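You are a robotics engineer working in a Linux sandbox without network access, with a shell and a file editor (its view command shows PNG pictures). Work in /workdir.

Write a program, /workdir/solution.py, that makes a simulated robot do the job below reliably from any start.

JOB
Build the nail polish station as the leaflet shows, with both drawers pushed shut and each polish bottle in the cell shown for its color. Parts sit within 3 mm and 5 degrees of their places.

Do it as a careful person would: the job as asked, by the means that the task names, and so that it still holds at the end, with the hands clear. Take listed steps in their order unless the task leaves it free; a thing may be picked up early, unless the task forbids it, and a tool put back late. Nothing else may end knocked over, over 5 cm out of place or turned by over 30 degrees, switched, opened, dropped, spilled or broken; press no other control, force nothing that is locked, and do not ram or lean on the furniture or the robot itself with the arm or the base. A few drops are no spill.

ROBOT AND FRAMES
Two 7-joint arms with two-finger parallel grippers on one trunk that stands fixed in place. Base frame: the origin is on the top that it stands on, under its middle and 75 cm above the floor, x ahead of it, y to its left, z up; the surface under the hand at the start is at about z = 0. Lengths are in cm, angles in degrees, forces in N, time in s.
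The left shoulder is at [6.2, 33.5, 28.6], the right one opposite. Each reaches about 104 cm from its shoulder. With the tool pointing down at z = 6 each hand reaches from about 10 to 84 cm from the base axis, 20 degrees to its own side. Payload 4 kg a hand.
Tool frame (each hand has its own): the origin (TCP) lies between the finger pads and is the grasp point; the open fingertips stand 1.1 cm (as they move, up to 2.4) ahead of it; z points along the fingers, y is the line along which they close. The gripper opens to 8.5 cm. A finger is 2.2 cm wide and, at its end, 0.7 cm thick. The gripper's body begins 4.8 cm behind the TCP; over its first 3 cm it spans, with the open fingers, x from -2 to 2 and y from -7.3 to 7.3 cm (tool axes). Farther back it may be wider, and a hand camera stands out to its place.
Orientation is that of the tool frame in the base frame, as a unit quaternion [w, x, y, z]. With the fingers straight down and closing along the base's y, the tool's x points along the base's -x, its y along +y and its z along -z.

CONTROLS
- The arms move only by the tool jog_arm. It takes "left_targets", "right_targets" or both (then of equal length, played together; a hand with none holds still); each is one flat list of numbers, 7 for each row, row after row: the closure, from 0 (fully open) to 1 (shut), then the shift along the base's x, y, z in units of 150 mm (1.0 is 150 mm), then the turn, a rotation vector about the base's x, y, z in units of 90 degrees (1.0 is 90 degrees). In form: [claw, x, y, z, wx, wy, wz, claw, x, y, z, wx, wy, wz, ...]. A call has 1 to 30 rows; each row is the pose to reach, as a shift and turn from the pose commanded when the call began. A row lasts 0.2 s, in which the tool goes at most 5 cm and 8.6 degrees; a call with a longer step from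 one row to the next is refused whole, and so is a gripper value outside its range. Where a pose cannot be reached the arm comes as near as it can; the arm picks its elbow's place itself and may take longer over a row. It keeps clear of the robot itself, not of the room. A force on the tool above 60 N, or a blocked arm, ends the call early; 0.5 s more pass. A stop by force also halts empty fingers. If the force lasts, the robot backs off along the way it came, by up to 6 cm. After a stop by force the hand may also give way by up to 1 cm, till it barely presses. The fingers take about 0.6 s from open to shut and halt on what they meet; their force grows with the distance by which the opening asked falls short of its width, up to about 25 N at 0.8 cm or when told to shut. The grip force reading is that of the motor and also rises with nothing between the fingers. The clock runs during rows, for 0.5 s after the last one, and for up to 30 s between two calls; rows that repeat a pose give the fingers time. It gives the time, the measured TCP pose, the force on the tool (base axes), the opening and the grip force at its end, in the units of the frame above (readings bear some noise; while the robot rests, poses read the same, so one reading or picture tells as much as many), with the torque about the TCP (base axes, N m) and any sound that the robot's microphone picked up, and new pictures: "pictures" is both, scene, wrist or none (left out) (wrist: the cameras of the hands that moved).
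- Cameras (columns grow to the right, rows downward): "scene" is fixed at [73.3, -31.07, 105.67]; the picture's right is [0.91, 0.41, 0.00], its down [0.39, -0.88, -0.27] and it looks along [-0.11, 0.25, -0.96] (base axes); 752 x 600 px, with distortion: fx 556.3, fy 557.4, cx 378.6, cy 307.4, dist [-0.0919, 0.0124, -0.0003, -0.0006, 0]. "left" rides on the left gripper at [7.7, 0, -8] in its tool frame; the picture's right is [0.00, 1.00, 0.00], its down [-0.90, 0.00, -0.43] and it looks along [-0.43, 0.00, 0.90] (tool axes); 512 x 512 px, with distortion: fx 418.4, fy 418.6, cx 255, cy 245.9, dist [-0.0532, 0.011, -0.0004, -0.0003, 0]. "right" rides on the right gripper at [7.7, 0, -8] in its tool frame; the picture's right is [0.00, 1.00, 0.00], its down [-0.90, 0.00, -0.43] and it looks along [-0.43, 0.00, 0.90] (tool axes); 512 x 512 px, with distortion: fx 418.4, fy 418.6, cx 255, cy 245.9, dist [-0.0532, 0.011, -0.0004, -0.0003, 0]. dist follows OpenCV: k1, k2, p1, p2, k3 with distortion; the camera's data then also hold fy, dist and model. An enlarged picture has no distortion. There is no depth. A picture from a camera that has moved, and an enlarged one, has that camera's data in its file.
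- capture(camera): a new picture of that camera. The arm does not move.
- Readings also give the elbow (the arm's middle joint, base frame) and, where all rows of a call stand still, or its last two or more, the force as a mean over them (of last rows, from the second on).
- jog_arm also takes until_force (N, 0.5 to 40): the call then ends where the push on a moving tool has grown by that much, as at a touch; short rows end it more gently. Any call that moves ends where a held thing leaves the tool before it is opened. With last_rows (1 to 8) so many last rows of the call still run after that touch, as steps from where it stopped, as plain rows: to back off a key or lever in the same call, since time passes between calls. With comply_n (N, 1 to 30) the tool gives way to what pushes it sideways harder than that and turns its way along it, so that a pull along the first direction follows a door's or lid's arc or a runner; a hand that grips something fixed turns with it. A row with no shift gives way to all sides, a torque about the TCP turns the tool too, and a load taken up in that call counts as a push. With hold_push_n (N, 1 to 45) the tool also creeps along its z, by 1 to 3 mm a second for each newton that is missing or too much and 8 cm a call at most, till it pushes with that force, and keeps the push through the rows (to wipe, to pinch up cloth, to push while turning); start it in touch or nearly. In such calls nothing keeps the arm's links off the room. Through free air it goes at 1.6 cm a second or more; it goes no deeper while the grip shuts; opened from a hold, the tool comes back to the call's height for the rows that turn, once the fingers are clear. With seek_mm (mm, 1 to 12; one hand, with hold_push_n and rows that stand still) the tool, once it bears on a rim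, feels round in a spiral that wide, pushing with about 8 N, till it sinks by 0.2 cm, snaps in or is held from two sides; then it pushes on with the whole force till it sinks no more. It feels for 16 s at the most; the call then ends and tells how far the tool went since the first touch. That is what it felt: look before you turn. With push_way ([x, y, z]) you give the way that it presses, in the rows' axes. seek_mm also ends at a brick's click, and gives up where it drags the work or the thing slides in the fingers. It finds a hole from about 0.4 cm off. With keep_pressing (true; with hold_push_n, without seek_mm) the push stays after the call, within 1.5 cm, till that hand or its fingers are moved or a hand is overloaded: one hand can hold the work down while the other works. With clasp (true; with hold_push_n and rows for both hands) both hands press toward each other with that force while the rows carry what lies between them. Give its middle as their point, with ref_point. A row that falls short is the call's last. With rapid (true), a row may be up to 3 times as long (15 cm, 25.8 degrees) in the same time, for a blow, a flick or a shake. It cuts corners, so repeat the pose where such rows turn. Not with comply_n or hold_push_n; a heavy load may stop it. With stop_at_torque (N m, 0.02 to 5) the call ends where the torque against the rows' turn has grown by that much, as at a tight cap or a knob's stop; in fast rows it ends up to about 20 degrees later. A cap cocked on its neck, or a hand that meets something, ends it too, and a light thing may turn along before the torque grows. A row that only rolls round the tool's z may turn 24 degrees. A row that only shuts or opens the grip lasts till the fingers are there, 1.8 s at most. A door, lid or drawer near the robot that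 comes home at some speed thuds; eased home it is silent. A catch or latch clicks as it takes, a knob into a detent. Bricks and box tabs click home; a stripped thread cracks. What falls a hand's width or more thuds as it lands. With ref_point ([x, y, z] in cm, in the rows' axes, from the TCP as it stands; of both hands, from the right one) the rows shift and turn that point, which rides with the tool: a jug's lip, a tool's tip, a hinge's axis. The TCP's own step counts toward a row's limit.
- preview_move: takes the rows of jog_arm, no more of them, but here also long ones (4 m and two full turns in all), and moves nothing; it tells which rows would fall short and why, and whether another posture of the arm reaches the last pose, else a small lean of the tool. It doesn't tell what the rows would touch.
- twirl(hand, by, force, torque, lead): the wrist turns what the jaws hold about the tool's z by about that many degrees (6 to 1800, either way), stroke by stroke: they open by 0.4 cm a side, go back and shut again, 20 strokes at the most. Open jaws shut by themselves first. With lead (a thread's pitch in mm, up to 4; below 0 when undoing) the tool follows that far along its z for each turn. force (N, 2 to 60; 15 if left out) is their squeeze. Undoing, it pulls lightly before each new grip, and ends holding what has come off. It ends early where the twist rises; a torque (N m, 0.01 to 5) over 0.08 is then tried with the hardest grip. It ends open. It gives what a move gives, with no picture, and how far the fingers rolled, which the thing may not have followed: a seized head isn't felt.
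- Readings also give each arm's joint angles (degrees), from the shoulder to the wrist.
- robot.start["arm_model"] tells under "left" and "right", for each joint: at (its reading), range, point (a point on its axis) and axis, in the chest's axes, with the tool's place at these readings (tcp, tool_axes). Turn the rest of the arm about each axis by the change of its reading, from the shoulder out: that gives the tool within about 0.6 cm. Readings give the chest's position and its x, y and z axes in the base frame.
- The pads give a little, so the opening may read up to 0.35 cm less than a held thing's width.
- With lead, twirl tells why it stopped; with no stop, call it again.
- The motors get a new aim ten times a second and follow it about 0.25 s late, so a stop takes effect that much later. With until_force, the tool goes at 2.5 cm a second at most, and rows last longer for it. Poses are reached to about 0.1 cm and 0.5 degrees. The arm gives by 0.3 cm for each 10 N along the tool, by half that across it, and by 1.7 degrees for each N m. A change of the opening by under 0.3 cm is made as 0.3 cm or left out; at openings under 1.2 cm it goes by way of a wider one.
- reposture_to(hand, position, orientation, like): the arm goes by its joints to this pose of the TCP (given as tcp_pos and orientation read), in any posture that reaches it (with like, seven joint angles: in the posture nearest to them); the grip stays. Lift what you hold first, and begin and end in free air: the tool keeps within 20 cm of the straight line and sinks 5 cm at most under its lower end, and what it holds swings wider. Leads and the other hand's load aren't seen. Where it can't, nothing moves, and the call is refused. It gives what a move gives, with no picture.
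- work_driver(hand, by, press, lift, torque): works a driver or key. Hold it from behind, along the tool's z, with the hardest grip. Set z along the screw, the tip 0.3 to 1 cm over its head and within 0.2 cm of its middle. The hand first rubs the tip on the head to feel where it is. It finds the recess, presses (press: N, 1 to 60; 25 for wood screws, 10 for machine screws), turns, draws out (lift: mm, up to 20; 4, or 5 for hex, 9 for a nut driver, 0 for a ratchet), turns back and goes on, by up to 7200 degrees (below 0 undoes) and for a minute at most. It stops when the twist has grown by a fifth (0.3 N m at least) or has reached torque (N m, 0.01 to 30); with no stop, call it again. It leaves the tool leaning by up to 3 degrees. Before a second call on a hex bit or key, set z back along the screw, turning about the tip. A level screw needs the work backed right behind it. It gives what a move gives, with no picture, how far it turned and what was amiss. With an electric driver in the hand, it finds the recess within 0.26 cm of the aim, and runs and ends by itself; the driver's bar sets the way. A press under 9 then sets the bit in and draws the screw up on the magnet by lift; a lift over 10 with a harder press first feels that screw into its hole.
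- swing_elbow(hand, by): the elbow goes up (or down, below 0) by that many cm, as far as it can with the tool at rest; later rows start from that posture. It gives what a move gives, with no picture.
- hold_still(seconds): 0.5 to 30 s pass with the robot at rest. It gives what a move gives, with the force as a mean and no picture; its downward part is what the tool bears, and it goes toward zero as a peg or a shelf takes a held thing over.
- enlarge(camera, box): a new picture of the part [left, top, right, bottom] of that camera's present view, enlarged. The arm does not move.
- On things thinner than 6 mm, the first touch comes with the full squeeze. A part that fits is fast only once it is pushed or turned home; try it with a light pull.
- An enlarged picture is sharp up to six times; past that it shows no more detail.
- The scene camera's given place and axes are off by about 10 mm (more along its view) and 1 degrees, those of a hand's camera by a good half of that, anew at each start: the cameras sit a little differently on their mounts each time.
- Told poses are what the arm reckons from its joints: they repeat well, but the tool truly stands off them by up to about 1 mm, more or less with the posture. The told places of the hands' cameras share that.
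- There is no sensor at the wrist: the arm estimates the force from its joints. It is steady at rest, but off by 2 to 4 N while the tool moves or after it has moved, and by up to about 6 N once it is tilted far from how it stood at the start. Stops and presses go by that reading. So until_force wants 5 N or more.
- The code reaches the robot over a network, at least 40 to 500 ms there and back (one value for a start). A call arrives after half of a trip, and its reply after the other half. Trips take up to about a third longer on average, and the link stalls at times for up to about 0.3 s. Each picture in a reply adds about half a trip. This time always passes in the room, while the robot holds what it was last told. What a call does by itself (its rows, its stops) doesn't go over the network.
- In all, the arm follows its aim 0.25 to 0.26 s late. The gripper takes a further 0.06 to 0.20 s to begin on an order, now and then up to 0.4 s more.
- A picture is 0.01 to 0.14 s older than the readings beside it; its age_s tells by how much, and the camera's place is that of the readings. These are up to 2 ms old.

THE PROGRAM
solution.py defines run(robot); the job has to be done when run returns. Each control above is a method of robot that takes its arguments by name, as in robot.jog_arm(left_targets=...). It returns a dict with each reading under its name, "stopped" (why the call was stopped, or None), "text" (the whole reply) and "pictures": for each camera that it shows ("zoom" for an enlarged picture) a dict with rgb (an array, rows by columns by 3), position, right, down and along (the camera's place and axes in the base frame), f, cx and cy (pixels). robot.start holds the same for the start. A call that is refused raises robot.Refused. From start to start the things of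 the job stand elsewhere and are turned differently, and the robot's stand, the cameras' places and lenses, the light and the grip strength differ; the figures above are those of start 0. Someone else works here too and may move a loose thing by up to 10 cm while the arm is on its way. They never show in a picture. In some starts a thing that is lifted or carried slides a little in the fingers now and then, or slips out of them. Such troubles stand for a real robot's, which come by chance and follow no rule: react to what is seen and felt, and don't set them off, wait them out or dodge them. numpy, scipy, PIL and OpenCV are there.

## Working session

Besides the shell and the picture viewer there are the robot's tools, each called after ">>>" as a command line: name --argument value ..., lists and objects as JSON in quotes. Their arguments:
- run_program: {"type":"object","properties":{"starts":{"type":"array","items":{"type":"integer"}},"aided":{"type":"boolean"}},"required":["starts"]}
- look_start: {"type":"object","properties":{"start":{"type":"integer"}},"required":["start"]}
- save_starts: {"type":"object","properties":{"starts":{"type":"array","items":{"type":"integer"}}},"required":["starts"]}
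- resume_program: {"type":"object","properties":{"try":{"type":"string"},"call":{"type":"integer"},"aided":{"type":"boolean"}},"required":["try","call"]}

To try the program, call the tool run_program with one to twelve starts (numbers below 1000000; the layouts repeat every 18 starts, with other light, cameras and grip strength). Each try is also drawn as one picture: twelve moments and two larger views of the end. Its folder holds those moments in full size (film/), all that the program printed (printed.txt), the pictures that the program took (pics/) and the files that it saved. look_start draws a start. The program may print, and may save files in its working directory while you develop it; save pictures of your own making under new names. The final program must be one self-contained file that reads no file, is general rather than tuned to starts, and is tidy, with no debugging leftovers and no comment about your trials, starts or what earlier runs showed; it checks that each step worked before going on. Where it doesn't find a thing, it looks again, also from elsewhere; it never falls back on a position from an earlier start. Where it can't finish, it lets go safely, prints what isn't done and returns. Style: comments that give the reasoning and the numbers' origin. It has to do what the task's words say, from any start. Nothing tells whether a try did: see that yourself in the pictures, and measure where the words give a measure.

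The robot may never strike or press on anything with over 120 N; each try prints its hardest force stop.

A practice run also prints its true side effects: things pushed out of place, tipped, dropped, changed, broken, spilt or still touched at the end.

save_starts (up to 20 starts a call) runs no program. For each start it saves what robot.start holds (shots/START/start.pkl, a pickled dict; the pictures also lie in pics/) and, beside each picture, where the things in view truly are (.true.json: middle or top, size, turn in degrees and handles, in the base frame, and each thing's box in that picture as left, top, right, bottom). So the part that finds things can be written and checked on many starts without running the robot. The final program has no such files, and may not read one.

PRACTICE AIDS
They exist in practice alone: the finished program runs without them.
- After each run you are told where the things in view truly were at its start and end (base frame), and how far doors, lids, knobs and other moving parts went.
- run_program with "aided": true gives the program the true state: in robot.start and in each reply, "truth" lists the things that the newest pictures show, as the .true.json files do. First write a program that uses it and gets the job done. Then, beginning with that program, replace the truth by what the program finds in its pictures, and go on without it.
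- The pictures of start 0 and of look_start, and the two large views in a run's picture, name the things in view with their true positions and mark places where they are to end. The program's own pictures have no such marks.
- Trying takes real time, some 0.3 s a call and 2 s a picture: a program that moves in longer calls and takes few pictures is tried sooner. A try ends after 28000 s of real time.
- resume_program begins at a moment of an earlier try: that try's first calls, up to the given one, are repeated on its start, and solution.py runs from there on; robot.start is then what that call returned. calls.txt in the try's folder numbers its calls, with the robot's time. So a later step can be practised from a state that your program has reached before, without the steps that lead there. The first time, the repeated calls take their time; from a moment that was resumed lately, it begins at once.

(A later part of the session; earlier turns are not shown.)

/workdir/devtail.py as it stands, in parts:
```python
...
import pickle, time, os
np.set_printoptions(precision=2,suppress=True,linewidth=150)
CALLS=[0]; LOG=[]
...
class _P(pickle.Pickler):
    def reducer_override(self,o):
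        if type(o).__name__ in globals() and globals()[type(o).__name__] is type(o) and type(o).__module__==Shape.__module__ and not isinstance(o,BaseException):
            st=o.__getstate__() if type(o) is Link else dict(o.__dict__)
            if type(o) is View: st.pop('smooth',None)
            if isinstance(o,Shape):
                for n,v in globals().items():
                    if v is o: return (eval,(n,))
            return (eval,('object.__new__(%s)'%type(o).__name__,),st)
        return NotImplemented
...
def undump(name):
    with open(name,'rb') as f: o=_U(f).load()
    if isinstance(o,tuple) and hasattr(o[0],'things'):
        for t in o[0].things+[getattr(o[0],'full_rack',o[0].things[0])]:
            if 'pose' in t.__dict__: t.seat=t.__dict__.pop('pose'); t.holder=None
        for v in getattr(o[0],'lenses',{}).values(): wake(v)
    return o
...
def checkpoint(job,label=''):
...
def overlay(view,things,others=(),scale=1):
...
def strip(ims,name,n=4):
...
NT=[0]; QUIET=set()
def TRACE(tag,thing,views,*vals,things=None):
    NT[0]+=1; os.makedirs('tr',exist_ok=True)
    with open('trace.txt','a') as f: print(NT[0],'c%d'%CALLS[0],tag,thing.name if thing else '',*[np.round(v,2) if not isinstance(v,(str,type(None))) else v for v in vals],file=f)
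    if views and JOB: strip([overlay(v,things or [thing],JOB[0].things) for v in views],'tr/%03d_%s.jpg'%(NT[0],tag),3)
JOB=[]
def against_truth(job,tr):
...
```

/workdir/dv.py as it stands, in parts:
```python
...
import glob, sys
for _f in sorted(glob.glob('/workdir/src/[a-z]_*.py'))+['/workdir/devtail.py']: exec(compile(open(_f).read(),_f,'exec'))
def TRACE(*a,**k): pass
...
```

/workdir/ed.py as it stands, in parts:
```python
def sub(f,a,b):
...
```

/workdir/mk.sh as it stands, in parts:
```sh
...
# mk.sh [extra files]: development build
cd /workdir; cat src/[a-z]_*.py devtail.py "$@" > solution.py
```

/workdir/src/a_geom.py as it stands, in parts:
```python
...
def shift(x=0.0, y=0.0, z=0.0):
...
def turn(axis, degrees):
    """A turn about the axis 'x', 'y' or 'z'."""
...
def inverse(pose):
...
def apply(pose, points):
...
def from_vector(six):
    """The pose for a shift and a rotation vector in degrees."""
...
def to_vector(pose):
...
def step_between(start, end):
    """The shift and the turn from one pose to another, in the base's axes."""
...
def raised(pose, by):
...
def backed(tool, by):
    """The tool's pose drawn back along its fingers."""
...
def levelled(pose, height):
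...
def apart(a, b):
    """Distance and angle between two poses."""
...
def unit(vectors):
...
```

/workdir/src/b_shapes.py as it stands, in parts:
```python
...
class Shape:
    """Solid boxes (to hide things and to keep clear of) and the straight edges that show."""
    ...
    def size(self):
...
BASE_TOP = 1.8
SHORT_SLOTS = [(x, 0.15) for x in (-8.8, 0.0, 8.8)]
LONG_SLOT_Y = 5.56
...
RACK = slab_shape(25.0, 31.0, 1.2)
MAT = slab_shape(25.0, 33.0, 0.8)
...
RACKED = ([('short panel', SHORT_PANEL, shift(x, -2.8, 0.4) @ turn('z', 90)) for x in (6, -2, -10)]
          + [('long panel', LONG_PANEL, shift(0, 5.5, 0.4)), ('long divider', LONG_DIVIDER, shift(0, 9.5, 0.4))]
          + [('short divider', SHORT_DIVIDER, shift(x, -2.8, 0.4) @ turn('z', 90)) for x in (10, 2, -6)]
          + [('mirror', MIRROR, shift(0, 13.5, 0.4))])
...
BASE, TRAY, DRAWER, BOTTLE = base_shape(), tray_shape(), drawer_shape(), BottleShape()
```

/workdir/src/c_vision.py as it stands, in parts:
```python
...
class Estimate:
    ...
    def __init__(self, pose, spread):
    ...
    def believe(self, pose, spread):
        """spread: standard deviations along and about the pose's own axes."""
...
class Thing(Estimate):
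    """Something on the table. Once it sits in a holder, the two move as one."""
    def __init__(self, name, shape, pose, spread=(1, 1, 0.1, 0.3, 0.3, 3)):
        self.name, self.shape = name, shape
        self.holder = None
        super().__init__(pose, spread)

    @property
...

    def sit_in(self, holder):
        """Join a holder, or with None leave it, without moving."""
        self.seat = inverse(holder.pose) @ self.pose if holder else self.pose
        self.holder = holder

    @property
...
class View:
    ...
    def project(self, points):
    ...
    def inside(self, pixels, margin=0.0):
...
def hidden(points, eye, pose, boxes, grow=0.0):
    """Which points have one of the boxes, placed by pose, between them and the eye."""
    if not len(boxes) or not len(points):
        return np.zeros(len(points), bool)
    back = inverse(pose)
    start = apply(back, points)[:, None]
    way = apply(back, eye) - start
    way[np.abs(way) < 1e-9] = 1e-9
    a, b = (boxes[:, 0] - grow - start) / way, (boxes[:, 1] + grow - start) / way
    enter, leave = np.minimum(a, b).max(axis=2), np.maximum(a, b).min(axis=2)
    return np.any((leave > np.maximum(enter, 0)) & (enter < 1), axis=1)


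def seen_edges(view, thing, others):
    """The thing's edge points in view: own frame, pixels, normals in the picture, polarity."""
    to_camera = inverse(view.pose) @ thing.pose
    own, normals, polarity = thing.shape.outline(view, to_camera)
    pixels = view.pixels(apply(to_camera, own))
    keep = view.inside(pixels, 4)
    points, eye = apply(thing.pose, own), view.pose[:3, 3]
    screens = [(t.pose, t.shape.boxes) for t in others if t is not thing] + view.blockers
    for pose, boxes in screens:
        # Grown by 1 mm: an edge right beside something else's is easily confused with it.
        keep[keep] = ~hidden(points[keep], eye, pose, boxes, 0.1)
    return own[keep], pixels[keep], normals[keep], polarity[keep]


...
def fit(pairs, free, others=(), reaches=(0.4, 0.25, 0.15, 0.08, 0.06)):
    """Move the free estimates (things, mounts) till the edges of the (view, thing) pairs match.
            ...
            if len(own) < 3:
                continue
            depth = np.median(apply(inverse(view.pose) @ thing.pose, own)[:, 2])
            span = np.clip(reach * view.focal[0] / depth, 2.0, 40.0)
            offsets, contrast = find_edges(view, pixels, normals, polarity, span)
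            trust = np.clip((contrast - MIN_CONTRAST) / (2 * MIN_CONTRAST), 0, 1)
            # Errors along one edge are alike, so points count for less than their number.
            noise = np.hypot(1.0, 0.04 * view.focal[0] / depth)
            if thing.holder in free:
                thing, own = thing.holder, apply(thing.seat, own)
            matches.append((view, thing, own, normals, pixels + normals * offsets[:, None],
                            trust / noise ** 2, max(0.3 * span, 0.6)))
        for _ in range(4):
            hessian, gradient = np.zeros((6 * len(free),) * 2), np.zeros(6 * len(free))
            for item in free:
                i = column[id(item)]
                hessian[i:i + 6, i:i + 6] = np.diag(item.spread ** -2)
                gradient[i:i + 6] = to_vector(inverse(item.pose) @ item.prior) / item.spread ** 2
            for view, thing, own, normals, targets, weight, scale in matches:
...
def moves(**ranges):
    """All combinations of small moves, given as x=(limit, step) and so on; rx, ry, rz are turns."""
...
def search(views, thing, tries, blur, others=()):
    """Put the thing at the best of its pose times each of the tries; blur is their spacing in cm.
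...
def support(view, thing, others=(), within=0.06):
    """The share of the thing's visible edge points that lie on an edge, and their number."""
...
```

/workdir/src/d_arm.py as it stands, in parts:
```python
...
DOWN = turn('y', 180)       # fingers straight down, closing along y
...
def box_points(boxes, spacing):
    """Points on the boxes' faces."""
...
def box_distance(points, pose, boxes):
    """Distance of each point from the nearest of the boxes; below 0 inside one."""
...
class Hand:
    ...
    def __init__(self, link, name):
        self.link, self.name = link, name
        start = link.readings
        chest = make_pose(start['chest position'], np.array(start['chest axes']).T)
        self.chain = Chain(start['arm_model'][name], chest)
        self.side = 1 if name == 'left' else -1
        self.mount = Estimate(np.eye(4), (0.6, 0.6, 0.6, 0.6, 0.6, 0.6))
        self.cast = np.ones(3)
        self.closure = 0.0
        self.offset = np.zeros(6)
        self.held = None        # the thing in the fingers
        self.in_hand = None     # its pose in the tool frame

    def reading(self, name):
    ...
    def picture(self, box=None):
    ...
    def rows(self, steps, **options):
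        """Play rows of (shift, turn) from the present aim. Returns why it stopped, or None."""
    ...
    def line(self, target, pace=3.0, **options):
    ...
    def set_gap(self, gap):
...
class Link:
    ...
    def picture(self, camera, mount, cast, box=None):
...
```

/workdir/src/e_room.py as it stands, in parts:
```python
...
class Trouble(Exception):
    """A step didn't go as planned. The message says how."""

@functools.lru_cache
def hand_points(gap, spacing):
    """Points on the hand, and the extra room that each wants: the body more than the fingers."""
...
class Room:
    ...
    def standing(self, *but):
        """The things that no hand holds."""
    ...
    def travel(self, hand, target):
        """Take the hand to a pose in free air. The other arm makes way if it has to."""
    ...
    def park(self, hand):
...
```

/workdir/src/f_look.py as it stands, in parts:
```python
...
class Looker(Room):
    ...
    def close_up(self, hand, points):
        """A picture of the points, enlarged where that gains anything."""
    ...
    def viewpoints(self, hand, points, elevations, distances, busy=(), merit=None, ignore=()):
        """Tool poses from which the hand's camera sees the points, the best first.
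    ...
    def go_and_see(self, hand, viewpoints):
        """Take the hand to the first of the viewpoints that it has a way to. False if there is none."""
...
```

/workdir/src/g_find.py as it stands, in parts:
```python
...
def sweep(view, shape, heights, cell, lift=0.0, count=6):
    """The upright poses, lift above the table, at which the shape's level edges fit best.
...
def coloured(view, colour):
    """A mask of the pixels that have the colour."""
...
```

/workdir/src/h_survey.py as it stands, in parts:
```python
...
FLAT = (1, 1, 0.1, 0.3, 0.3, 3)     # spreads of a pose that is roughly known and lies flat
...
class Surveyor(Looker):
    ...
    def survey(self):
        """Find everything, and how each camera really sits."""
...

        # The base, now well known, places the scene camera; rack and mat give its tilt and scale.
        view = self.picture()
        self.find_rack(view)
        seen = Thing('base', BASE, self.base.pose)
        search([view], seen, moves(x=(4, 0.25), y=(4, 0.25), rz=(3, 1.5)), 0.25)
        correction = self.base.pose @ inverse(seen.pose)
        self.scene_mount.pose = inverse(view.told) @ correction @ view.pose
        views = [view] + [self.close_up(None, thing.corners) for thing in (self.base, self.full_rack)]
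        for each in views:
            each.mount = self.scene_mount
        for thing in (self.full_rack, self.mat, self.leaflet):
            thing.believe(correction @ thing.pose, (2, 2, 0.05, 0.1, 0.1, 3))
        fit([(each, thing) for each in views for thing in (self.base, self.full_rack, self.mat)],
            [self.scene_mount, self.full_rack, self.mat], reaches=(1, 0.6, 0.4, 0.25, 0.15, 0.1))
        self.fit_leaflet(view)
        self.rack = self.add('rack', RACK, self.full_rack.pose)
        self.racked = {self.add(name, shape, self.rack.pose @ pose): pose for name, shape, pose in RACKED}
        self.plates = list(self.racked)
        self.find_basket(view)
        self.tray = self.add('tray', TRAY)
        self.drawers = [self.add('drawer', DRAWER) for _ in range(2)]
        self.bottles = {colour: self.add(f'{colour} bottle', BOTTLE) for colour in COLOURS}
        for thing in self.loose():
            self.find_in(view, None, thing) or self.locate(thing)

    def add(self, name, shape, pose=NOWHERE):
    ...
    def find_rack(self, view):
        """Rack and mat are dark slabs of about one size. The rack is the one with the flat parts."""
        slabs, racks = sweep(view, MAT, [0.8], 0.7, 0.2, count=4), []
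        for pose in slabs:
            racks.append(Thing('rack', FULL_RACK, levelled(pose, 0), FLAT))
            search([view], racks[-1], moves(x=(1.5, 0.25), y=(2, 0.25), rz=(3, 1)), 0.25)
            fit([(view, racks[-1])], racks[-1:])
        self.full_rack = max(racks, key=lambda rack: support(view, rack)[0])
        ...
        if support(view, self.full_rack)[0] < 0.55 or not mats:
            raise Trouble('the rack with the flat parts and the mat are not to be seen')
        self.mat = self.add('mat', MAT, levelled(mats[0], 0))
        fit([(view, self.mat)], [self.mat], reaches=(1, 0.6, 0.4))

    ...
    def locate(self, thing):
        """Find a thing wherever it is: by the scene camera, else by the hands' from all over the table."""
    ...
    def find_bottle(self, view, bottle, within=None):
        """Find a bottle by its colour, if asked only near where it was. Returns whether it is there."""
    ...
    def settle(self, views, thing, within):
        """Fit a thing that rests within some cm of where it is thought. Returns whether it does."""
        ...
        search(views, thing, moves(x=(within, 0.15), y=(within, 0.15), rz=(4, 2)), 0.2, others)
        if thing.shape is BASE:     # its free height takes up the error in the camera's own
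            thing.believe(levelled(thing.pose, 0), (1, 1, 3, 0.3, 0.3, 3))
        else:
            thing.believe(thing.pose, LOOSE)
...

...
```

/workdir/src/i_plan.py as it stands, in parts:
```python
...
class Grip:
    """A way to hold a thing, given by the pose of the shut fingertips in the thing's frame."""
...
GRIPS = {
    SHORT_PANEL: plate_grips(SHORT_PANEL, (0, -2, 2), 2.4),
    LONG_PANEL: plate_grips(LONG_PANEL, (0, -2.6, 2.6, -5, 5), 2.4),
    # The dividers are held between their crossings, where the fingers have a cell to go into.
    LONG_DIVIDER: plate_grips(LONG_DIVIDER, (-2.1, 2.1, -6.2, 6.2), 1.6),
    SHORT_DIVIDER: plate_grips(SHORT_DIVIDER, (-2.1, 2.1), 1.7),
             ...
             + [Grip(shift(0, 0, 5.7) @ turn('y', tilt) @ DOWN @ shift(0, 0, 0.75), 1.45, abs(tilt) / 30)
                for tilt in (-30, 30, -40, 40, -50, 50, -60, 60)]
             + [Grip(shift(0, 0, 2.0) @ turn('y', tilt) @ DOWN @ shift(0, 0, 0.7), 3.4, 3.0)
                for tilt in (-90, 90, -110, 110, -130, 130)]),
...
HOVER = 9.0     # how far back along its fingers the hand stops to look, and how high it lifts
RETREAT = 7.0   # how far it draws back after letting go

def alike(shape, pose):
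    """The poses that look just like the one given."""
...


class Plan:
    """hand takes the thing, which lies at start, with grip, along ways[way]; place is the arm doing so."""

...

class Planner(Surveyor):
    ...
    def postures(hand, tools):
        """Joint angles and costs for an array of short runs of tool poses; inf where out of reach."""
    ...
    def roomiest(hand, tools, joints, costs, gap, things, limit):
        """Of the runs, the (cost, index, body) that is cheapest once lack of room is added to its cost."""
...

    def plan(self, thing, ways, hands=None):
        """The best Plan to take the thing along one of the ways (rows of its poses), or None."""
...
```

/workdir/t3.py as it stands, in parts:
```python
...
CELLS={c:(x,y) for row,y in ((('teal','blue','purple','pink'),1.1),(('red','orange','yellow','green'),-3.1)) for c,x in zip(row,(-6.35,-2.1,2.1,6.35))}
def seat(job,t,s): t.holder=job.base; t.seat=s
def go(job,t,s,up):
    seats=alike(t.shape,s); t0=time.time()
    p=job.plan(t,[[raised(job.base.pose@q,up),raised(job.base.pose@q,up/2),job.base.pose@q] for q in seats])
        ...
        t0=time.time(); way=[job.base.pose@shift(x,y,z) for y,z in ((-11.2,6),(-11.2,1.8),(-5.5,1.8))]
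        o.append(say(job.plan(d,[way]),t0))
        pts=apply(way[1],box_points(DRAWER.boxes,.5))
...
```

```bash
cd /workdir && python - <<'EOF'
from ed import sub
import re
# --- riders: a holder's edges include those of what sits in it
sub('c_vision.py','''            if thing.holder in free:
                thing, own = thing.holder, apply(thing.seat, own)
''','')
sub('c_vision.py','''        self.holder = None
        super().__init__(pose, spread)
''','''        self.holder, self.riders = None, []
        super().__init__(pose, spread)
''')
sub('c_vision.py','''    def sit_in(self, holder):
        """Join a holder, or with None leave it, without moving."""
        self.seat = inverse(holder.pose) @ self.pose if holder else self.pose
        self.holder = holder
''','''    def sit_in(self, holder, seat=None):
        """Join a holder, or with None leave it; at the seat given, else without moving."""
        if seat is None:
            seat = inverse(holder.pose) @ self.pose if holder else self.pose
        if self.holder:
            self.holder.riders.remove(self)
        if holder:
            holder.riders.append(self)
        self.holder, self.seat = holder, seat
''')
sub('c_vision.py','''    """The thing's edge points in view: own frame, pixels, normals in the picture, polarity."""''','''    """The visible edge points of the thing and its riders: own frame, pixels, normals there, polarity."""''')
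sub('c_vision.py','''    screens = [(t.pose, t.shape.boxes) for t in others if t is not thing] + view.blockers
    for pose, boxes in screens:
        # Grown by 1 mm: an edge right beside something else's is easily confused with it.
        keep[keep] = ~hidden(points[keep], eye, pose, boxes, 0.1)
    return own[keep], pixels[keep], normals[keep], polarity[keep]
''','''    screens = [(other.pose, other.shape.boxes) for other in others if other is not thing] + view.blockers
    for pose, boxes in screens:
        # Grown by 1 mm: an edge right beside something else's is easily confused with it.
        keep[keep] = ~hidden(points[keep], eye, pose, boxes, 0.1)
    found = [(own[keep], pixels[keep], normals[keep], polarity[keep])]
    for rider in thing.riders:
        own, *rest = seen_edges(view, rider, others)
        found.append((apply(rider.seat, own), *rest))
    return [np.concatenate(column) for column in zip(*found)]
''')
sub('c_vision.py','''    way = apply(back, eye) - start
''','''    end = apply(back, eye)
    if (np.any(np.maximum(start.max(axis=(0, 1)), end) < boxes[:, 0].min(axis=0) - grow)
            or np.any(np.minimum(start.min(axis=(0, 1)), end) > boxes[:, 1].max(axis=0) + grow)):
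        return np.zeros(len(points), bool)      # all lines of sight pass on one side
    way = end - start
''')
s=open('src/b_shapes.py').read()
s=re.sub(r'def joined\(pieces\):.*?return whole\n\n\n','',s,flags=re.S)
s=re.sub(r'FULL_RACK = .*\n','',s)
open('src/b_shapes.py','w').write(s)
sub('h_survey.py',"for thing in (self.base, self.full_rack)]\n        for each in views","for thing in (self.base, self.rack)]\n        for each in views")
sub('h_survey.py',"for thing in (self.full_rack, self.mat, self.leaflet):","for thing in (self.rack, self.mat, self.leaflet):")
sub('h_survey.py','''(self.base, self.full_rack, self.mat)],
            [self.scene_mount, self.full_rack, self.mat], reaches=(1, 0.6, 0.4, 0.25, 0.15, 0.1))''','''(self.base, self.rack, self.mat)],
            [self.scene_mount, self.rack, self.mat], self.things, (1, 0.6, 0.4, 0.25, 0.15, 0.1))''')
sub('h_survey.py','''        self.rack = self.add('rack', RACK, self.full_rack.pose)
        self.racked = {self.add(name, shape, self.rack.pose @ pose): pose for name, shape, pose in RACKED}
        self.plates = list(self.racked)
''','')
s=open('src/h_survey.py').read()
a=s.index("        slabs, racks = sweep(view, MAT"); b=s.index("        self.mat = self.add('mat'")
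s=s[:a]+'''        self.rack = self.add('rack', RACK)
        self.plates = [self.add(name, shape) for name, shape, _ in RACKED]
        for plate, (_, _, seat) in zip(self.plates, RACKED):
            plate.sit_in(self.rack, seat)
        slabs, tried = sweep(view, MAT, [0.8], 0.7, 0.2, count=4), []
        for pose in slabs:
            self.rack.believe(levelled(pose, 0), FLAT)
            search([view], self.rack, moves(x=(1.5, 0.25), y=(2, 0.25), rz=(3, 1)), 0.25, self.things)
            fit([(view, self.rack)], [self.rack], self.things)
            tried.append((support(view, self.rack, self.things)[0], self.rack.pose))
        share, self.rack.pose = max(tried, key=lambda entry: entry[0])
        TRACE('rack', self.rack, [view], [entry[0] for entry in tried])  # DEV
        mats = [pose for pose in slabs if apart(pose, self.rack.pose)[0] > 20]
        if share < 0.55 or not mats:
            raise Trouble('the rack with the flat parts and the mat are not to be seen')
'''+s[b:]
s=s.replace('''        if thing.shape is BASE:     # its free height takes up the error in the camera's own
''','''        if thing.shape in (BASE, RACK):     # their free height takes up the error in the camera's own
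''').replace('''        if thing.shape is BASE:
            thing.pose = levelled(thing.pose, 0)
''','''        if thing.shape in (BASE, RACK):
            thing.pose = levelled(thing.pose, 0)
''')
open('src/h_survey.py','w').write(s)

# --- planner: lazy IK for the places, load in the way, symmetric twins
s=open('src/i_plan.py').read()
a=s.index("def alike(shape, pose):"); b=s.index("class Plan:")
s=s[:a]+'''def twins(shape, pose):
    """The poses that look just like the one given."""
    step = 15 if shape is BOTTLE else 360 if shape in (TRAY, DRAWER) else 180
    return np.array([pose @ turn('z', spin) for spin in range(0, 360, step)])


'''+s[b:]
s=s.replace("LONG_DIVIDER, (-2.1, 2.1, -6.2, 6.2), 1.6)","LONG_DIVIDER, (-2.1, 2.1, -5.6, 5.6), 1.3)")
s=s.replace("for tilt in (-30, 30, -40, 40, -50, 50, -60, 60)]","for tilt in (-30, 30, -40, 40, -50, 50, -60, 60)]\n             + [Grip(shift(0, 0, 5.7) @ turn('y', tilt) @ DOWN @ shift(0, 0, 0.5), 1.45, 3.5) for tilt in (-75, 75, -90, 90)]")
a=s.index("    def plan(self, thing, ways, hands=None):")
s=s[:a]+'''    def plan(self, thing, ways, without=()):
        """The best Plan to take the thing along one of the ways (rows of its poses), or None."""
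        others, starts = self.standing(thing, *without), twins(thing.shape, thing.pose)
        loose = [other for other in others if other.shape not in (RACK, MAT) and not self.in_station(other)]
        outline = box_points(thing.shape.boxes, 0.8)
        blocked = [np.inf if any(box_distance(apply(pose, outline), other.pose, other.shape.boxes).min() < 0.4
                                 for pose in way for other in loose
                                 if np.linalg.norm(other.middle - pose[:3, 3]) < other.radius + 2 * thing.radius)
                   else 0.0 for way in ways]
        options = []
        for hand in self.hands:
            grasps = starts @ np.array([grip.tool for grip in GRIPS[thing.shape]])[:, None]
            picks = np.stack([raised(grasps, HOVER), raised(grasps, HOVER / 3), backed(grasps, HOVER),
                              backed(grasps, HOVER / 3), grasps], axis=2)
            joints, costs = self.postures(hand, picks)
            costs += np.abs(joints[:, :, -1] - hand.joints).max(axis=2) / 600      # short swings save time
            options += [(grip.cost + pick[2].min(), hand, grip, pick)
                        for grip, *pick in zip(GRIPS[thing.shape], picks, joints, costs)]
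        best, limit = None, np.inf if min(blocked) == 0 else 0.0
        for least, hand, grip, pick in sorted(options, key=lambda option: option[0]):
            if least >= limit:
                break
            first, start, taking = self.roomiest(hand, *pick, grip.opening, others, limit - grip.cost)
            if taking:
                tools = ways @ grip.tool
                tools = np.concatenate([backed(tools[:, -1:], RETREAT), backed(tools[:, -1:], RETREAT / 3), tools], axis=1)
                joints, costs = self.postures(hand, tools)
                costs += blocked + np.abs(joints[:, -1] - pick[1][start, -1]).max(axis=1) / 400
                second, way, placing = self.roomiest(hand, tools, joints, costs, grip.opening, others,
                                                     limit - grip.cost - first)
                if placing:
                    limit = grip.cost + first + second
                    best = Plan(hand, grip, starts[start], way, taking, placing, limit)
        return best

    def in_station(self, thing):
        return thing is self.base or thing.holder is not None and self.in_station(thing.holder)


'''
open('src/i_plan.py','w').write(s)

s=open('devtail.py').read()
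a=s.index("        for t in o[0].things+"); b=s.index("        for v in getattr(o[0],'lenses'")
s=s[:a]+'''        if hasattr(o[0],'full_rack'):
            for t in o[0].things: t.seat=t.__dict__.pop('pose'); t.holder=None; t.riders=[]
            for t in getattr(o[0],'plates',[]): t.sit_in(o[0].rack)
            del o[0].full_rack
'''+s[b:]
s=s.replace("            if type(o) is View: st.pop('smooth',None)\n","""            if type(o) is View: st.pop('smooth',None)
""")
s=s.replace("        if type(o).__name__ in globals()","        if type(o).__name__ in globals()")
s=s.replace("JOB=[]","JOB=[]\nFULL_RACK=None")
open('devtail.py','w').write(s)
EOF
cat > src/j_handle.py <<'EOF'
# --------------------------------------------------------------------------
# Taking a thing, seeing how it sits in the fingers, and putting it down.
# --------------------------------------------------------------------------

TOUCH = 8.0             # N: twice the error of the force reading, and half of what slides a part in the grip
PADS = shift(0, 0, 1.4)     # the middle of the pads' contact, in the tool frame


class Handler(Planner):
    """Moves things with one hand while the other one's camera watches."""

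    def take(self, thing, anchor, ways):
        """Pick the thing up so that it can go along one of the ways (in the anchor's frame)."""
        for _ in range(6):
            plan = self.plan(thing, anchor.pose @ ways)
            if plan is None:
                raise NoGrip(f'no grip on the {thing.name} suits both where it is and where it goes')
            hand, grip = plan.hand, plan.grip
            TRACE('plan', thing, [], hand.name, to_vector(grip.tool), plan.way, plan.cost)  # DEV
            self.watch(plan, thing, anchor.pose @ ways[plan.way])
            hand.set_gap(grip.opening)
            self.travel(hand, backed(plan.start @ grip.tool, HOVER))
            if self.approach(plan, thing):
                break
        else:
            raise Trouble(f'the {thing.name} is never where it was last seen')
        hand.set_gap(0)
        TRACE('grip', thing, [], hand.gap, grip.width)  # DEV
        if abs(hand.gap - grip.width) > 0.35:
            self.let_go(hand, grip.opening)
            raise Trouble(f'the fingers missed the {thing.name}')
        thing.sit_in(None)
        hand.held, hand.grip, hand.slip = thing, grip, np.eye(4)
        hand.in_hand = inverse(grip.tool)
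        self.move(hand, raised(hand.tool, HOVER), 1.5)
        return plan

    def approach(self, plan, thing):
        """Bring the open fingers round the thing, looking on the way. False if the plan no longer holds."""
        hand, grip = plan.hand, plan.grip
        if not self.table_unchanged():
            return False
        for back in (0,) if thing.holder else (HOVER / 3, 0):
            if not self.refit(hand, thing):
                self.move(hand, backed(plan.start @ grip.tool, HOVER))
                self.locate(thing)
                return False
            thing.seat = thing.seat @ min(twins(thing.shape, np.eye(4)),
                                          key=lambda spin: apart(thing.pose @ spin, plan.start)[1])
            distance, angle = apart(thing.pose, plan.start)
            TRACE('approach', thing, [], distance, angle)  # DEV
            if distance > 0.8 or angle > 6:
                self.move(hand, backed(plan.start @ grip.tool, HOVER))
                return False
            target = thing.pose @ grip.tool
            if back or thing.holder:
                self.move(hand, backed(target, HOVER / 3), 1.5)
        if stopped := hand.line(target, 0.5, until_force=TOUCH):
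            TRACE('bump', thing, [], stopped)  # DEV
            if apart(hand.tool, target)[0] > 0.5:
                self.move(hand, backed(hand.tool, HOVER))
                raise Trouble(f'the fingers met something on the way to the {thing.name}')
        return True

    def table_unchanged(self):
        """Someone else may move things. Check the loose ones, and find again those that are gone."""
        view, unchanged = self.picture(), True
        for thing in self.loose():
            if thing.shape is BOTTLE:
                axis = apply(thing.pose, [(0, 0, z) for z in np.arange(1, 6.6, 0.5)])
                pixels = view.project(axis)
                screens = [(other.pose, other.shape.boxes) for other in self.standing(thing)] + view.blockers
                seen = view.inside(pixels, 1) & ~np.any([hidden(axis, view.pose[:3, 3], *screen, 0.5)
                                                         for screen in screens], axis=0)
                column, row = np.round(pixels[seen]).astype(int).T
                gone = seen.sum() > 8 and coloured(view, thing.name.split()[0])[row, column].mean() < 0.3
            else:
                share, count = support(view, thing, self.things, 0.4)
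                gone = count > 120 and share < 0.5
            if gone:
                TRACE('gone', thing, [view])  # DEV
                self.locate(thing)
                return False
        return unchanged

    def refit(self, hand, thing):
        """Fit a thing in the hand's picture. Returns whether it is there."""
        view = self.picture(hand)
        if thing.shape is BOTTLE and not thing.holder:
            found = self.find_bottle(view, thing, within=7)
            TRACE('refit', thing, [view], found)  # DEV
            return found
        return self.settle([view], thing.holder or thing, 1.2) and support(view, thing, self.things, 0.15)[0] > 0.4

    def watch(self, plan, thing, way):
        """Put the other hand's camera where it will see the thing go along the way from the side."""
        watcher, across = self.other(plan.hand), plan.place.tools[-1][:3, 1]
        low = thing.shape.points[::12] if len(thing.shape.points) else box_points(thing.shape.boxes, 2)
        points = np.r_[apply(way[0], low), apply(way[-2], low)]
        centre = points.mean(axis=0)
        # The working hand's own camera looks along its pads, so the view across them adds most.
        views = self.viewpoints(watcher, points, (35, 50), (26, 34), [plan.pick, plan.place],
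                                lambda eye: 0.3 * abs(unit((eye - centre)[:2]) @ across[:2]), [thing])
        self.watching = self.go_and_see(watcher, views)
        if not self.watching:
            self.park(watcher)

    def move(self, hand, target, pace=3.0):
        if stopped := hand.line(target, pace):
            raise Trouble(f'the {hand.name} arm was stopped: {stopped}')

    def carry(self, hand, pose, pace=1.5):
        """Move the held thing straight to a pose."""
        self.move(hand, pose @ inverse(hand.in_hand), pace)

    def both_views(self, hand, points):
        """The hand's own picture, and a close one from the other hand, or failing that the scene camera."""
        watcher = self.other(hand)
        return [self.picture(hand), self.close_up(watcher if self.watching else None, points)]

    def measure(self, hand, anchor, slide=0.0):
        """See where the held thing and the anchor truly are. It may have slid by slide cm in the grip."""
        part, tool = hand.held, hand.tool
        part.pose = tool @ hand.in_hand
        views = self.both_views(hand, np.r_[part.corners, anchor.corners])
        # Between flat pads a thing can only slide and swivel; the rest is the cameras' error.
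        wobble = 0.4 if part.shape.size[1] < 1 else 1.5
        pads = Thing('pads', Shape([]), hand.tool @ PADS @ hand.slip, (0.3, 0.06, 0.3, wobble, 3, wobble))
        part.sit_in(pads, inverse(hand.grip.tool @ PADS))
        self.base.pose = levelled(self.base.pose, 0)
        if slide:
            search(views, anchor, moves(x=(0.6, 0.12), y=(0.6, 0.12), rz=(1.5, 0.75)), 0.15, self.things)
        anchor.believe(anchor.pose, (0.3, 0.3, 0.15, 0.3, 0.3, 1))
        fit([(view, anchor) for view in views], [anchor, views[1].mount], self.things, (0.3, 0.2, 0.12))
        if slide:
            search(views, pads, moves(x=(slide, slide / 10), z=(slide, slide / 10), ry=(10 * slide, 1.25 * slide)),
                   slide / 8, self.things)
            pads.believe(pads.pose, pads.spread)
        fit([(view, thing) for view in views for thing in (pads, anchor)], [pads, anchor, views[1].mount],
            self.things, (0.25, 0.15, 0.1, 0.06))
        shares = [[support(view, thing, self.things, 0.08) for view in views] for thing in (part, anchor)]
        slip = to_vector(inverse(hand.tool @ PADS) @ pads.pose)
        TRACE('measure', part, views, slip, np.ravel(shares), to_vector(inverse(views[1].mount.prior) @ views[1].mount.pose), things=[part, anchor])  # DEV
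        hand.slip = from_vector(slip * (1, 0, 1, 0, 1, 0))
        hand.in_hand = inverse(hand.tool) @ part.pose
        part.sit_in(None)
        for thing, seen in zip((part, anchor), shares):
            share, count = np.array(seen).T
            if share @ count < max(0.45 * count.sum(), 15):
                raise Trouble(f'the {thing.name} is not where it should show in the pictures')

    def let_go(self, hand, opening):
        hand.set_gap(opening)
        if hand.held:
            hand.held.pose, hand.held = hand.tool @ hand.in_hand, None
        self.move(hand, backed(hand.tool, RETREAT), 1.0)

    def lower(self, hand, goal, extra=0.25):
        """Set the held thing right over the goal, then lower it till it touches. Returns how high it stays."""
        step = step_between(hand.tool, goal @ inverse(hand.in_hand))
        # Correcting while sinking keeps the joints moving one way, so their friction doesn't jerk.
        drops = np.linspace(0.15, extra - step[2], min(int(-step[2] / 0.3) + 2, 30))
        stopped = hand.rows([np.r_[step[:2], -drop, step[3:]] for drop in drops], until_force=TOUCH)
        short = (hand.tool @ hand.in_hand)[2, 3] - goal[2, 3]
        TRACE('lower', hand.held, [], step, short, hand.reading('wrist_force'), stopped)  # DEV
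        return short

    def off_by(self, part, goal):
        """How far the farthest corner of the part is from where it belongs, sideways and upward."""
        if part.shape is BOTTLE:
            spots = [(0, 0, 0), (0, 0, 4)]
        else:
            spots = box_points(part.shape.boxes, 100)
        miss = apply(part.pose, spots) - apply(goal, spots)
        return np.linalg.norm(miss[:, :2], axis=1).max(), miss[:, 2].max()

    def insert(self, part, anchor, seat, depth, clear=4.0):
        """Put a part into its seat in the anchor, depth below the rim; clear is the height to come in at."""
        ways = np.array([[raised(twin, depth + clear), raised(twin, depth), twin] for twin in twins(part.shape, seat)])
        plan = self.take(part, anchor, ways)
        hand, (over, _, seat) = plan.hand, ways[plan.way]
        self.travel(hand, anchor.pose @ over @ inverse(hand.in_hand))
        self.watch(plan, part, anchor.pose @ ways[plan.way])
        self.measure(hand, anchor, 1.2)
        self.carry(hand, anchor.pose @ over)
        for attempt in range(5):
            self.carry(hand, raised(anchor.pose @ seat, depth + 0.6), 0.8)
            self.measure(hand, anchor, 0.4)
            short = self.lower(hand, anchor.pose @ seat)
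            if short > 0.25 and attempt > 0:
                stopped = hand.rows([np.zeros(6)] * 2, hold_push_n=10, seek_mm=4, push_way=[0, 0, -1])
                TRACE('seek', part, [], (hand.tool @ hand.in_hand)[2, 3] - (anchor.pose @ seat)[2, 3], stopped)  # DEV
            self.measure(hand, anchor, 0.6)
            aside, high = self.off_by(part, anchor.pose @ seat)
            TRACE('home', part, [], aside, high, to_vector(inverse(anchor.pose @ seat) @ part.pose))  # DEV
            if high < 0.3:
                break
            self.move(hand, raised(hand.tool, depth + 1.2 - short), 0.8)
        else:
            raise Trouble(f'the {part.name} does not go in')
        self.let_go(hand, hand.grip.opening)
        self.verify(hand, part, anchor, seat)

    def verify(self, hand, part, anchor, seat):
        """See whether the part that was let go sits in its seat, and count it to the anchor if so."""
        part.pose = anchor.pose @ seat
        views = self.both_views(hand, np.r_[part.corners, anchor.corners])
        anchor.believe(anchor.pose, (0.3, 0.3, 0.15, 0.3, 0.3, 1))
        fit([(view, anchor) for view in views], [anchor, views[1].mount], self.things, (0.3, 0.2, 0.12))
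        part.believe(anchor.pose @ seat, (0.2, 0.2, 0.3, 2, 2, 1))
        fit([(view, thing) for view in views for thing in (part, anchor)], [part, anchor, views[1].mount],
            self.things, (0.3, 0.2, 0.12, 0.08))
        share, count = np.array([support(view, part, self.things, 0.08) for view in views]).T
        aside, high = self.off_by(part, anchor.pose @ seat)
        TRACE('verify', part, views, aside, high, to_vector(inverse(anchor.pose @ seat) @ part.pose), share, count, things=[part, anchor])  # DEV
        part.sit_in(anchor, seat if part.shape.size[1] < 1 else None)


EOF
python - <<'EOF'
from ed import sub
sub('e_room.py','''@functools.lru_cache
def hand_points''','''class NoGrip(Trouble):
    """A thing can't be moved as things stand."""


@functools.lru_cache
def hand_points''')
sub('d_arm.py','''        self.in_hand = None     # its pose in the tool frame
''','''        self.grip = None        # how it was taken
        self.slip = None        # how it has slid between the pads since
        self.in_hand = None     # its pose in the tool frame
''')
EOF
cat > src/k_build.py <<'EOF'
# --------------------------------------------------------------------------
# The leaflet's steps.
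# --------------------------------------------------------------------------

SLOT_FLOOR = 0.8
TRAY_SEAT = shift(0, 0.6, 5.7)


class Builder(Handler):

    def panels(self):
        for panel, (x, y) in zip(self.plates, [SHORT_SLOTS[k] for k in (1, 0, 2)]):
            self.insert(panel, self.base, shift(x, y, SLOT_FLOOR) @ turn('z', 90), BASE_TOP - SLOT_FLOOR)
            checkpoint(self, 'panel')  # DEV
        self.insert(self.plates[3], self.base, shift(0, LONG_SLOT_Y, SLOT_FLOOR), BASE_TOP - SLOT_FLOOR)


EOF
cat > exp.py <<'EOF'
def run(robot):
    t0=time.time(); job=Builder(robot); JOB.append(job)
    try:
        job.survey(); print(against_truth(job,robot.start['truth'])); checkpoint(job,'surveyed')
        job.panels(); checkpoint(job,'panels')
        job.insert(job.tray,job.base,TRAY_SEAT,0.5); checkpoint(job,'tray')
    except Trouble as e: print('TROUBLE',e); checkpoint(job,'failed')
    print(round(time.time()-t0),round(time.process_time()))
EOF
python - <<'EOF'
s=open('/workdir/devtail.py').read()
s=s.replace("            if isinstance(o,Shape):\n","            if isinstance(o,Grip):\n                for n in ('SHORT_PANEL','LONG_PANEL','LONG_DIVIDER','SHORT_DIVIDER','MIRROR','TRAY','DRAWER','BOTTLE'): pass\n            if isinstance(o,Shape):\n") if 0 else s
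s=s.replace("""    if views and JOB: strip([overlay(v,things or [thing],JOB[0].things) for v in views]""","""    if views and JOB: strip([overlay(v,things or [thing],JOB[0].things) for v in views]""")
s=s.replace("print(NT[0],'c%d'%CALLS[0],tag,","print(NT[0],'c%d'%CALLS[0],'t%d'%(JOB[0].link.readings['time_s'] if JOB else 0),tag,")
s=s.replace("np.set_printoptions(precision=2,suppress=True,linewidth=150)","np.set_printoptions(precision=2,suppress=True,linewidth=250,formatter={'float':lambda x:('%.2f'%x).rstrip('0').rstrip('.')})")
open('/workdir/devtail.py','w').write(s)
EOF
sed -i 's/seats=alike(t.shape,s)/seats=twins(t.shape,s)/; s/def seat(job,t,s): t.holder=job.base; t.seat=s/def seat(job,t,s): t.sit_in(job.base,s)/; s/p=job.plan(t,\[\[\(.*\)\] for q in seats\])/p=job.plan(t,np.array([[\1] for q in seats]))/; s/job.plan(d,\[way\])/job.plan(d,np.array([way]))/' t3.py; time python t3.py 0 9 && ./mk.sh exp.py
```

```text
0 r0.2 r0.2 r0.2 r0.7 T r0.5 D l0.5 l0.2 V l7.7(3s) r1.4 r1.4 r1.4 B l0.2 --~ l0.2 r5.5~ r0.2 l0.2 l0.2 r0.2 M r0.9
9 r0.9 r0.9 r1.7 r0.8 T r0.6 D r0.6 r0.6 V -- r3.1 r1.5 r3.0 B r1.2 r0.2 r0.3 r2.2 r1.8 l1.1 l0.2 r2.3 M r0.3
real	0m19.484s
user	0m19.177s
sys	0m0.200s
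```

>>> run_program --starts '[0,3]' --aided true

```text
start 0: the program ran to its end; ended at 327 s after 192 calls; force stops 0; side effects: none; picture: runs/014_start0/film.png
truly, at the start (base frame, cm): station base middle [51.5, -2.4, 0.9], turned -82.0 degrees; short panel middle [51.8, -43.0, 3.1], turned 90.0 degrees; short panel middle [51.8, -35.0, 3.1], turned 90.0 degrees; short panel middle [51.8, -27.0, 3.1], turned 90.0 degrees; long panel middle [43.5, -33.0, 3.1], turned 90.0 degrees; bamboo tray middle [38.2, 23.0, 2.8], turned 90.0 degrees; small drawer middle [51.7, 17.0, 2.7], turned 90.0 degrees; small drawer middle [53.0, 36.7, 2.6], turned 6.0 degrees; long divider middle [39.5, -33.0, 1.9], turned 90.0 degrees; short divider middle [51.8, -39.0, 1.9], turned 90.0 degrees; short divider middle [51.8, -31.0, 1.9], turned 90.0 degrees; short divider middle [51.8, -23.0, 1.9], turned 90.0 degrees; polish bottle middle [61.1, -27.3, 4.8], turned -125.0 degrees; polish bottle middle [61.5, 32.0, 4.4], turned 90.0 degrees; polish bottle middle [61.5, 20.0, 4.4], turned 90.0 degrees; polish bottle middle [52.8, -49.7, 3.6], turned -80.0 degrees
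truly, at the end (base frame, cm): station base middle [51.5, -2.4, 0.9], turned -82.0 degrees; short panel middle [52.9, -11.1, 3.5], turned 98.0 degrees; short panel middle [50.3, 6.4, 3.5], turned 99.0 degrees; short panel middle [51.6, -2.4, 3.5], turned 99.0 degrees; long panel middle [57.0, -1.6, 3.5], turned 99.0 degrees; bamboo tray middle [52.2, -2.2, 7.8], turned -81.0 degrees; small drawer middle [51.7, 17.0, 2.7], turned 90.0 degrees; small drawer middle [53.0, 36.7, 2.6], turned 6.0 degrees; long divider middle [39.5, -33.0, 1.9], turned 90.0 degrees; short divider middle [51.8, -39.0, 1.9], turned 90.0 degrees; short divider middle [51.8, -31.0, 1.9], turned 90.0 degrees; short divider middle [51.8, -23.0, 1.9], turned 90.0 degrees; polish bottle middle [61.1, -27.3, 4.8], turned -125.0 degrees; polish bottle middle [61.5, 32.0, 4.4], turned 90.0 degrees; polish bottle middle [61.5, 20.0, 4.4], turned 90.0 degrees; polish bottle middle [52.8, -49.7, 3.6], turned -80.0 degrees
bas 0.0/1, lon 0.5/1, tra 0.3/1, dra 0.2/1, dra 0.6/-0 tilt 1/7, red 0.4, ora 0.5, yel 0.3, gre 0.7
ck 41 surveyed t=88
ck 64 panel t=138
ck 103 panel t=185
ck 129 panel t=230
ck 161 panels t=273
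ck 192 tray t=326
405 49

start 3: the program ran to its end; ended at 331 s after 167 calls; force stops 0; side effects: none; picture: runs/014_start3/film.png
truly, at the start (base frame, cm): station base middle [56.3, 2.7, 0.9], turned -71.0 degrees; short panel middle [81.2, -29.1, 3.1], turned 135.0 degrees; short panel middle [75.5, -23.5, 3.1], turned 135.0 degrees; short panel middle [69.9, -17.8, 3.1], turned 135.0 degrees; long panel middle [68.2, -27.9, 3.1], turned 135.0 degrees; bamboo tray middle [19.0, 6.2, 2.8], turned -138.0 degrees; small drawer middle [38.7, 13.2, 2.7], turned 135.0 degrees; small drawer middle [30.2, 21.7, 2.7], turned 135.0 degrees; long divider middle [65.4, -30.8, 1.9], turned 135.0 degrees; short divider middle [78.3, -26.3, 1.9], turned 135.0 degrees; short divider middle [72.7, -20.6, 1.9], turned 135.0 degrees; short divider middle [67.0, -15.0, 1.9], turned 135.0 degrees; polish bottle middle [79.8, -12.7, 4.8], turned -165.0 degrees; polish bottle middle [22.7, 33.2, 1.7], turned -143.0 degrees; polish bottle middle [43.5, 22.3, 4.4], turned 135.0 degrees; polish bottle middle [91.5, -25.2, 3.6], turned -129.0 degrees
truly, at the end (base frame, cm): station base middle [56.0, 2.4, 0.9], turned -72.0 degrees; short panel middle [58.9, -5.9, 3.5], turned 108.0 degrees; short panel middle [53.4, 10.8, 3.5], turned 108.0 degrees; short panel middle [56.2, 2.4, 3.5], turned 108.0 degrees; long panel middle [61.2, 4.1, 3.5], turned 108.0 degrees; bamboo tray middle [19.0, 6.1, 2.8], turned -137.0 degrees; small drawer middle [38.7, 13.2, 2.7], turned 135.0 degrees; small drawer middle [30.2, 21.7, 2.7], turned 135.0 degrees; long divider middle [65.4, -30.8, 1.9], turned 135.0 degrees; short divider middle [78.3, -26.3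, 1.9], turned 135.0 degrees; short divider middle [72.7, -20.6, 1.9], turned 135.0 degrees; short divider middle [67.0, -15.0, 1.9], turned 135.0 degrees; polish bottle middle [79.8, -12.7, 4.8], turned -165.0 degrees; polish bottle middle [22.7, 33.2, 1.7], turned -143.0 degrees; polish bottle middle [43.5, 22.3, 4.4], turned 135.0 degrees; polish bottle middle [91.5, -25.2, 3.6], turned -129.0 degrees
bas 0.1/0, lon 0.2/-0, tra 0.2/0, dra 0.1/-0, dra 0.1/-0, red 0.1, ora 0.4, yel 0.1, gre 0.1
ck 41 surveyed t=84
ck 64 panel t=141
ck 89 panel t=174
ck 122 panel t=231
ck 154 panels t=289
TROUBLE the right arm was stopped: stopped in row 5 (right hand): the held thing left the tool; the commanded pose is now the measured one
ck 167 failed t=331
391 45
```

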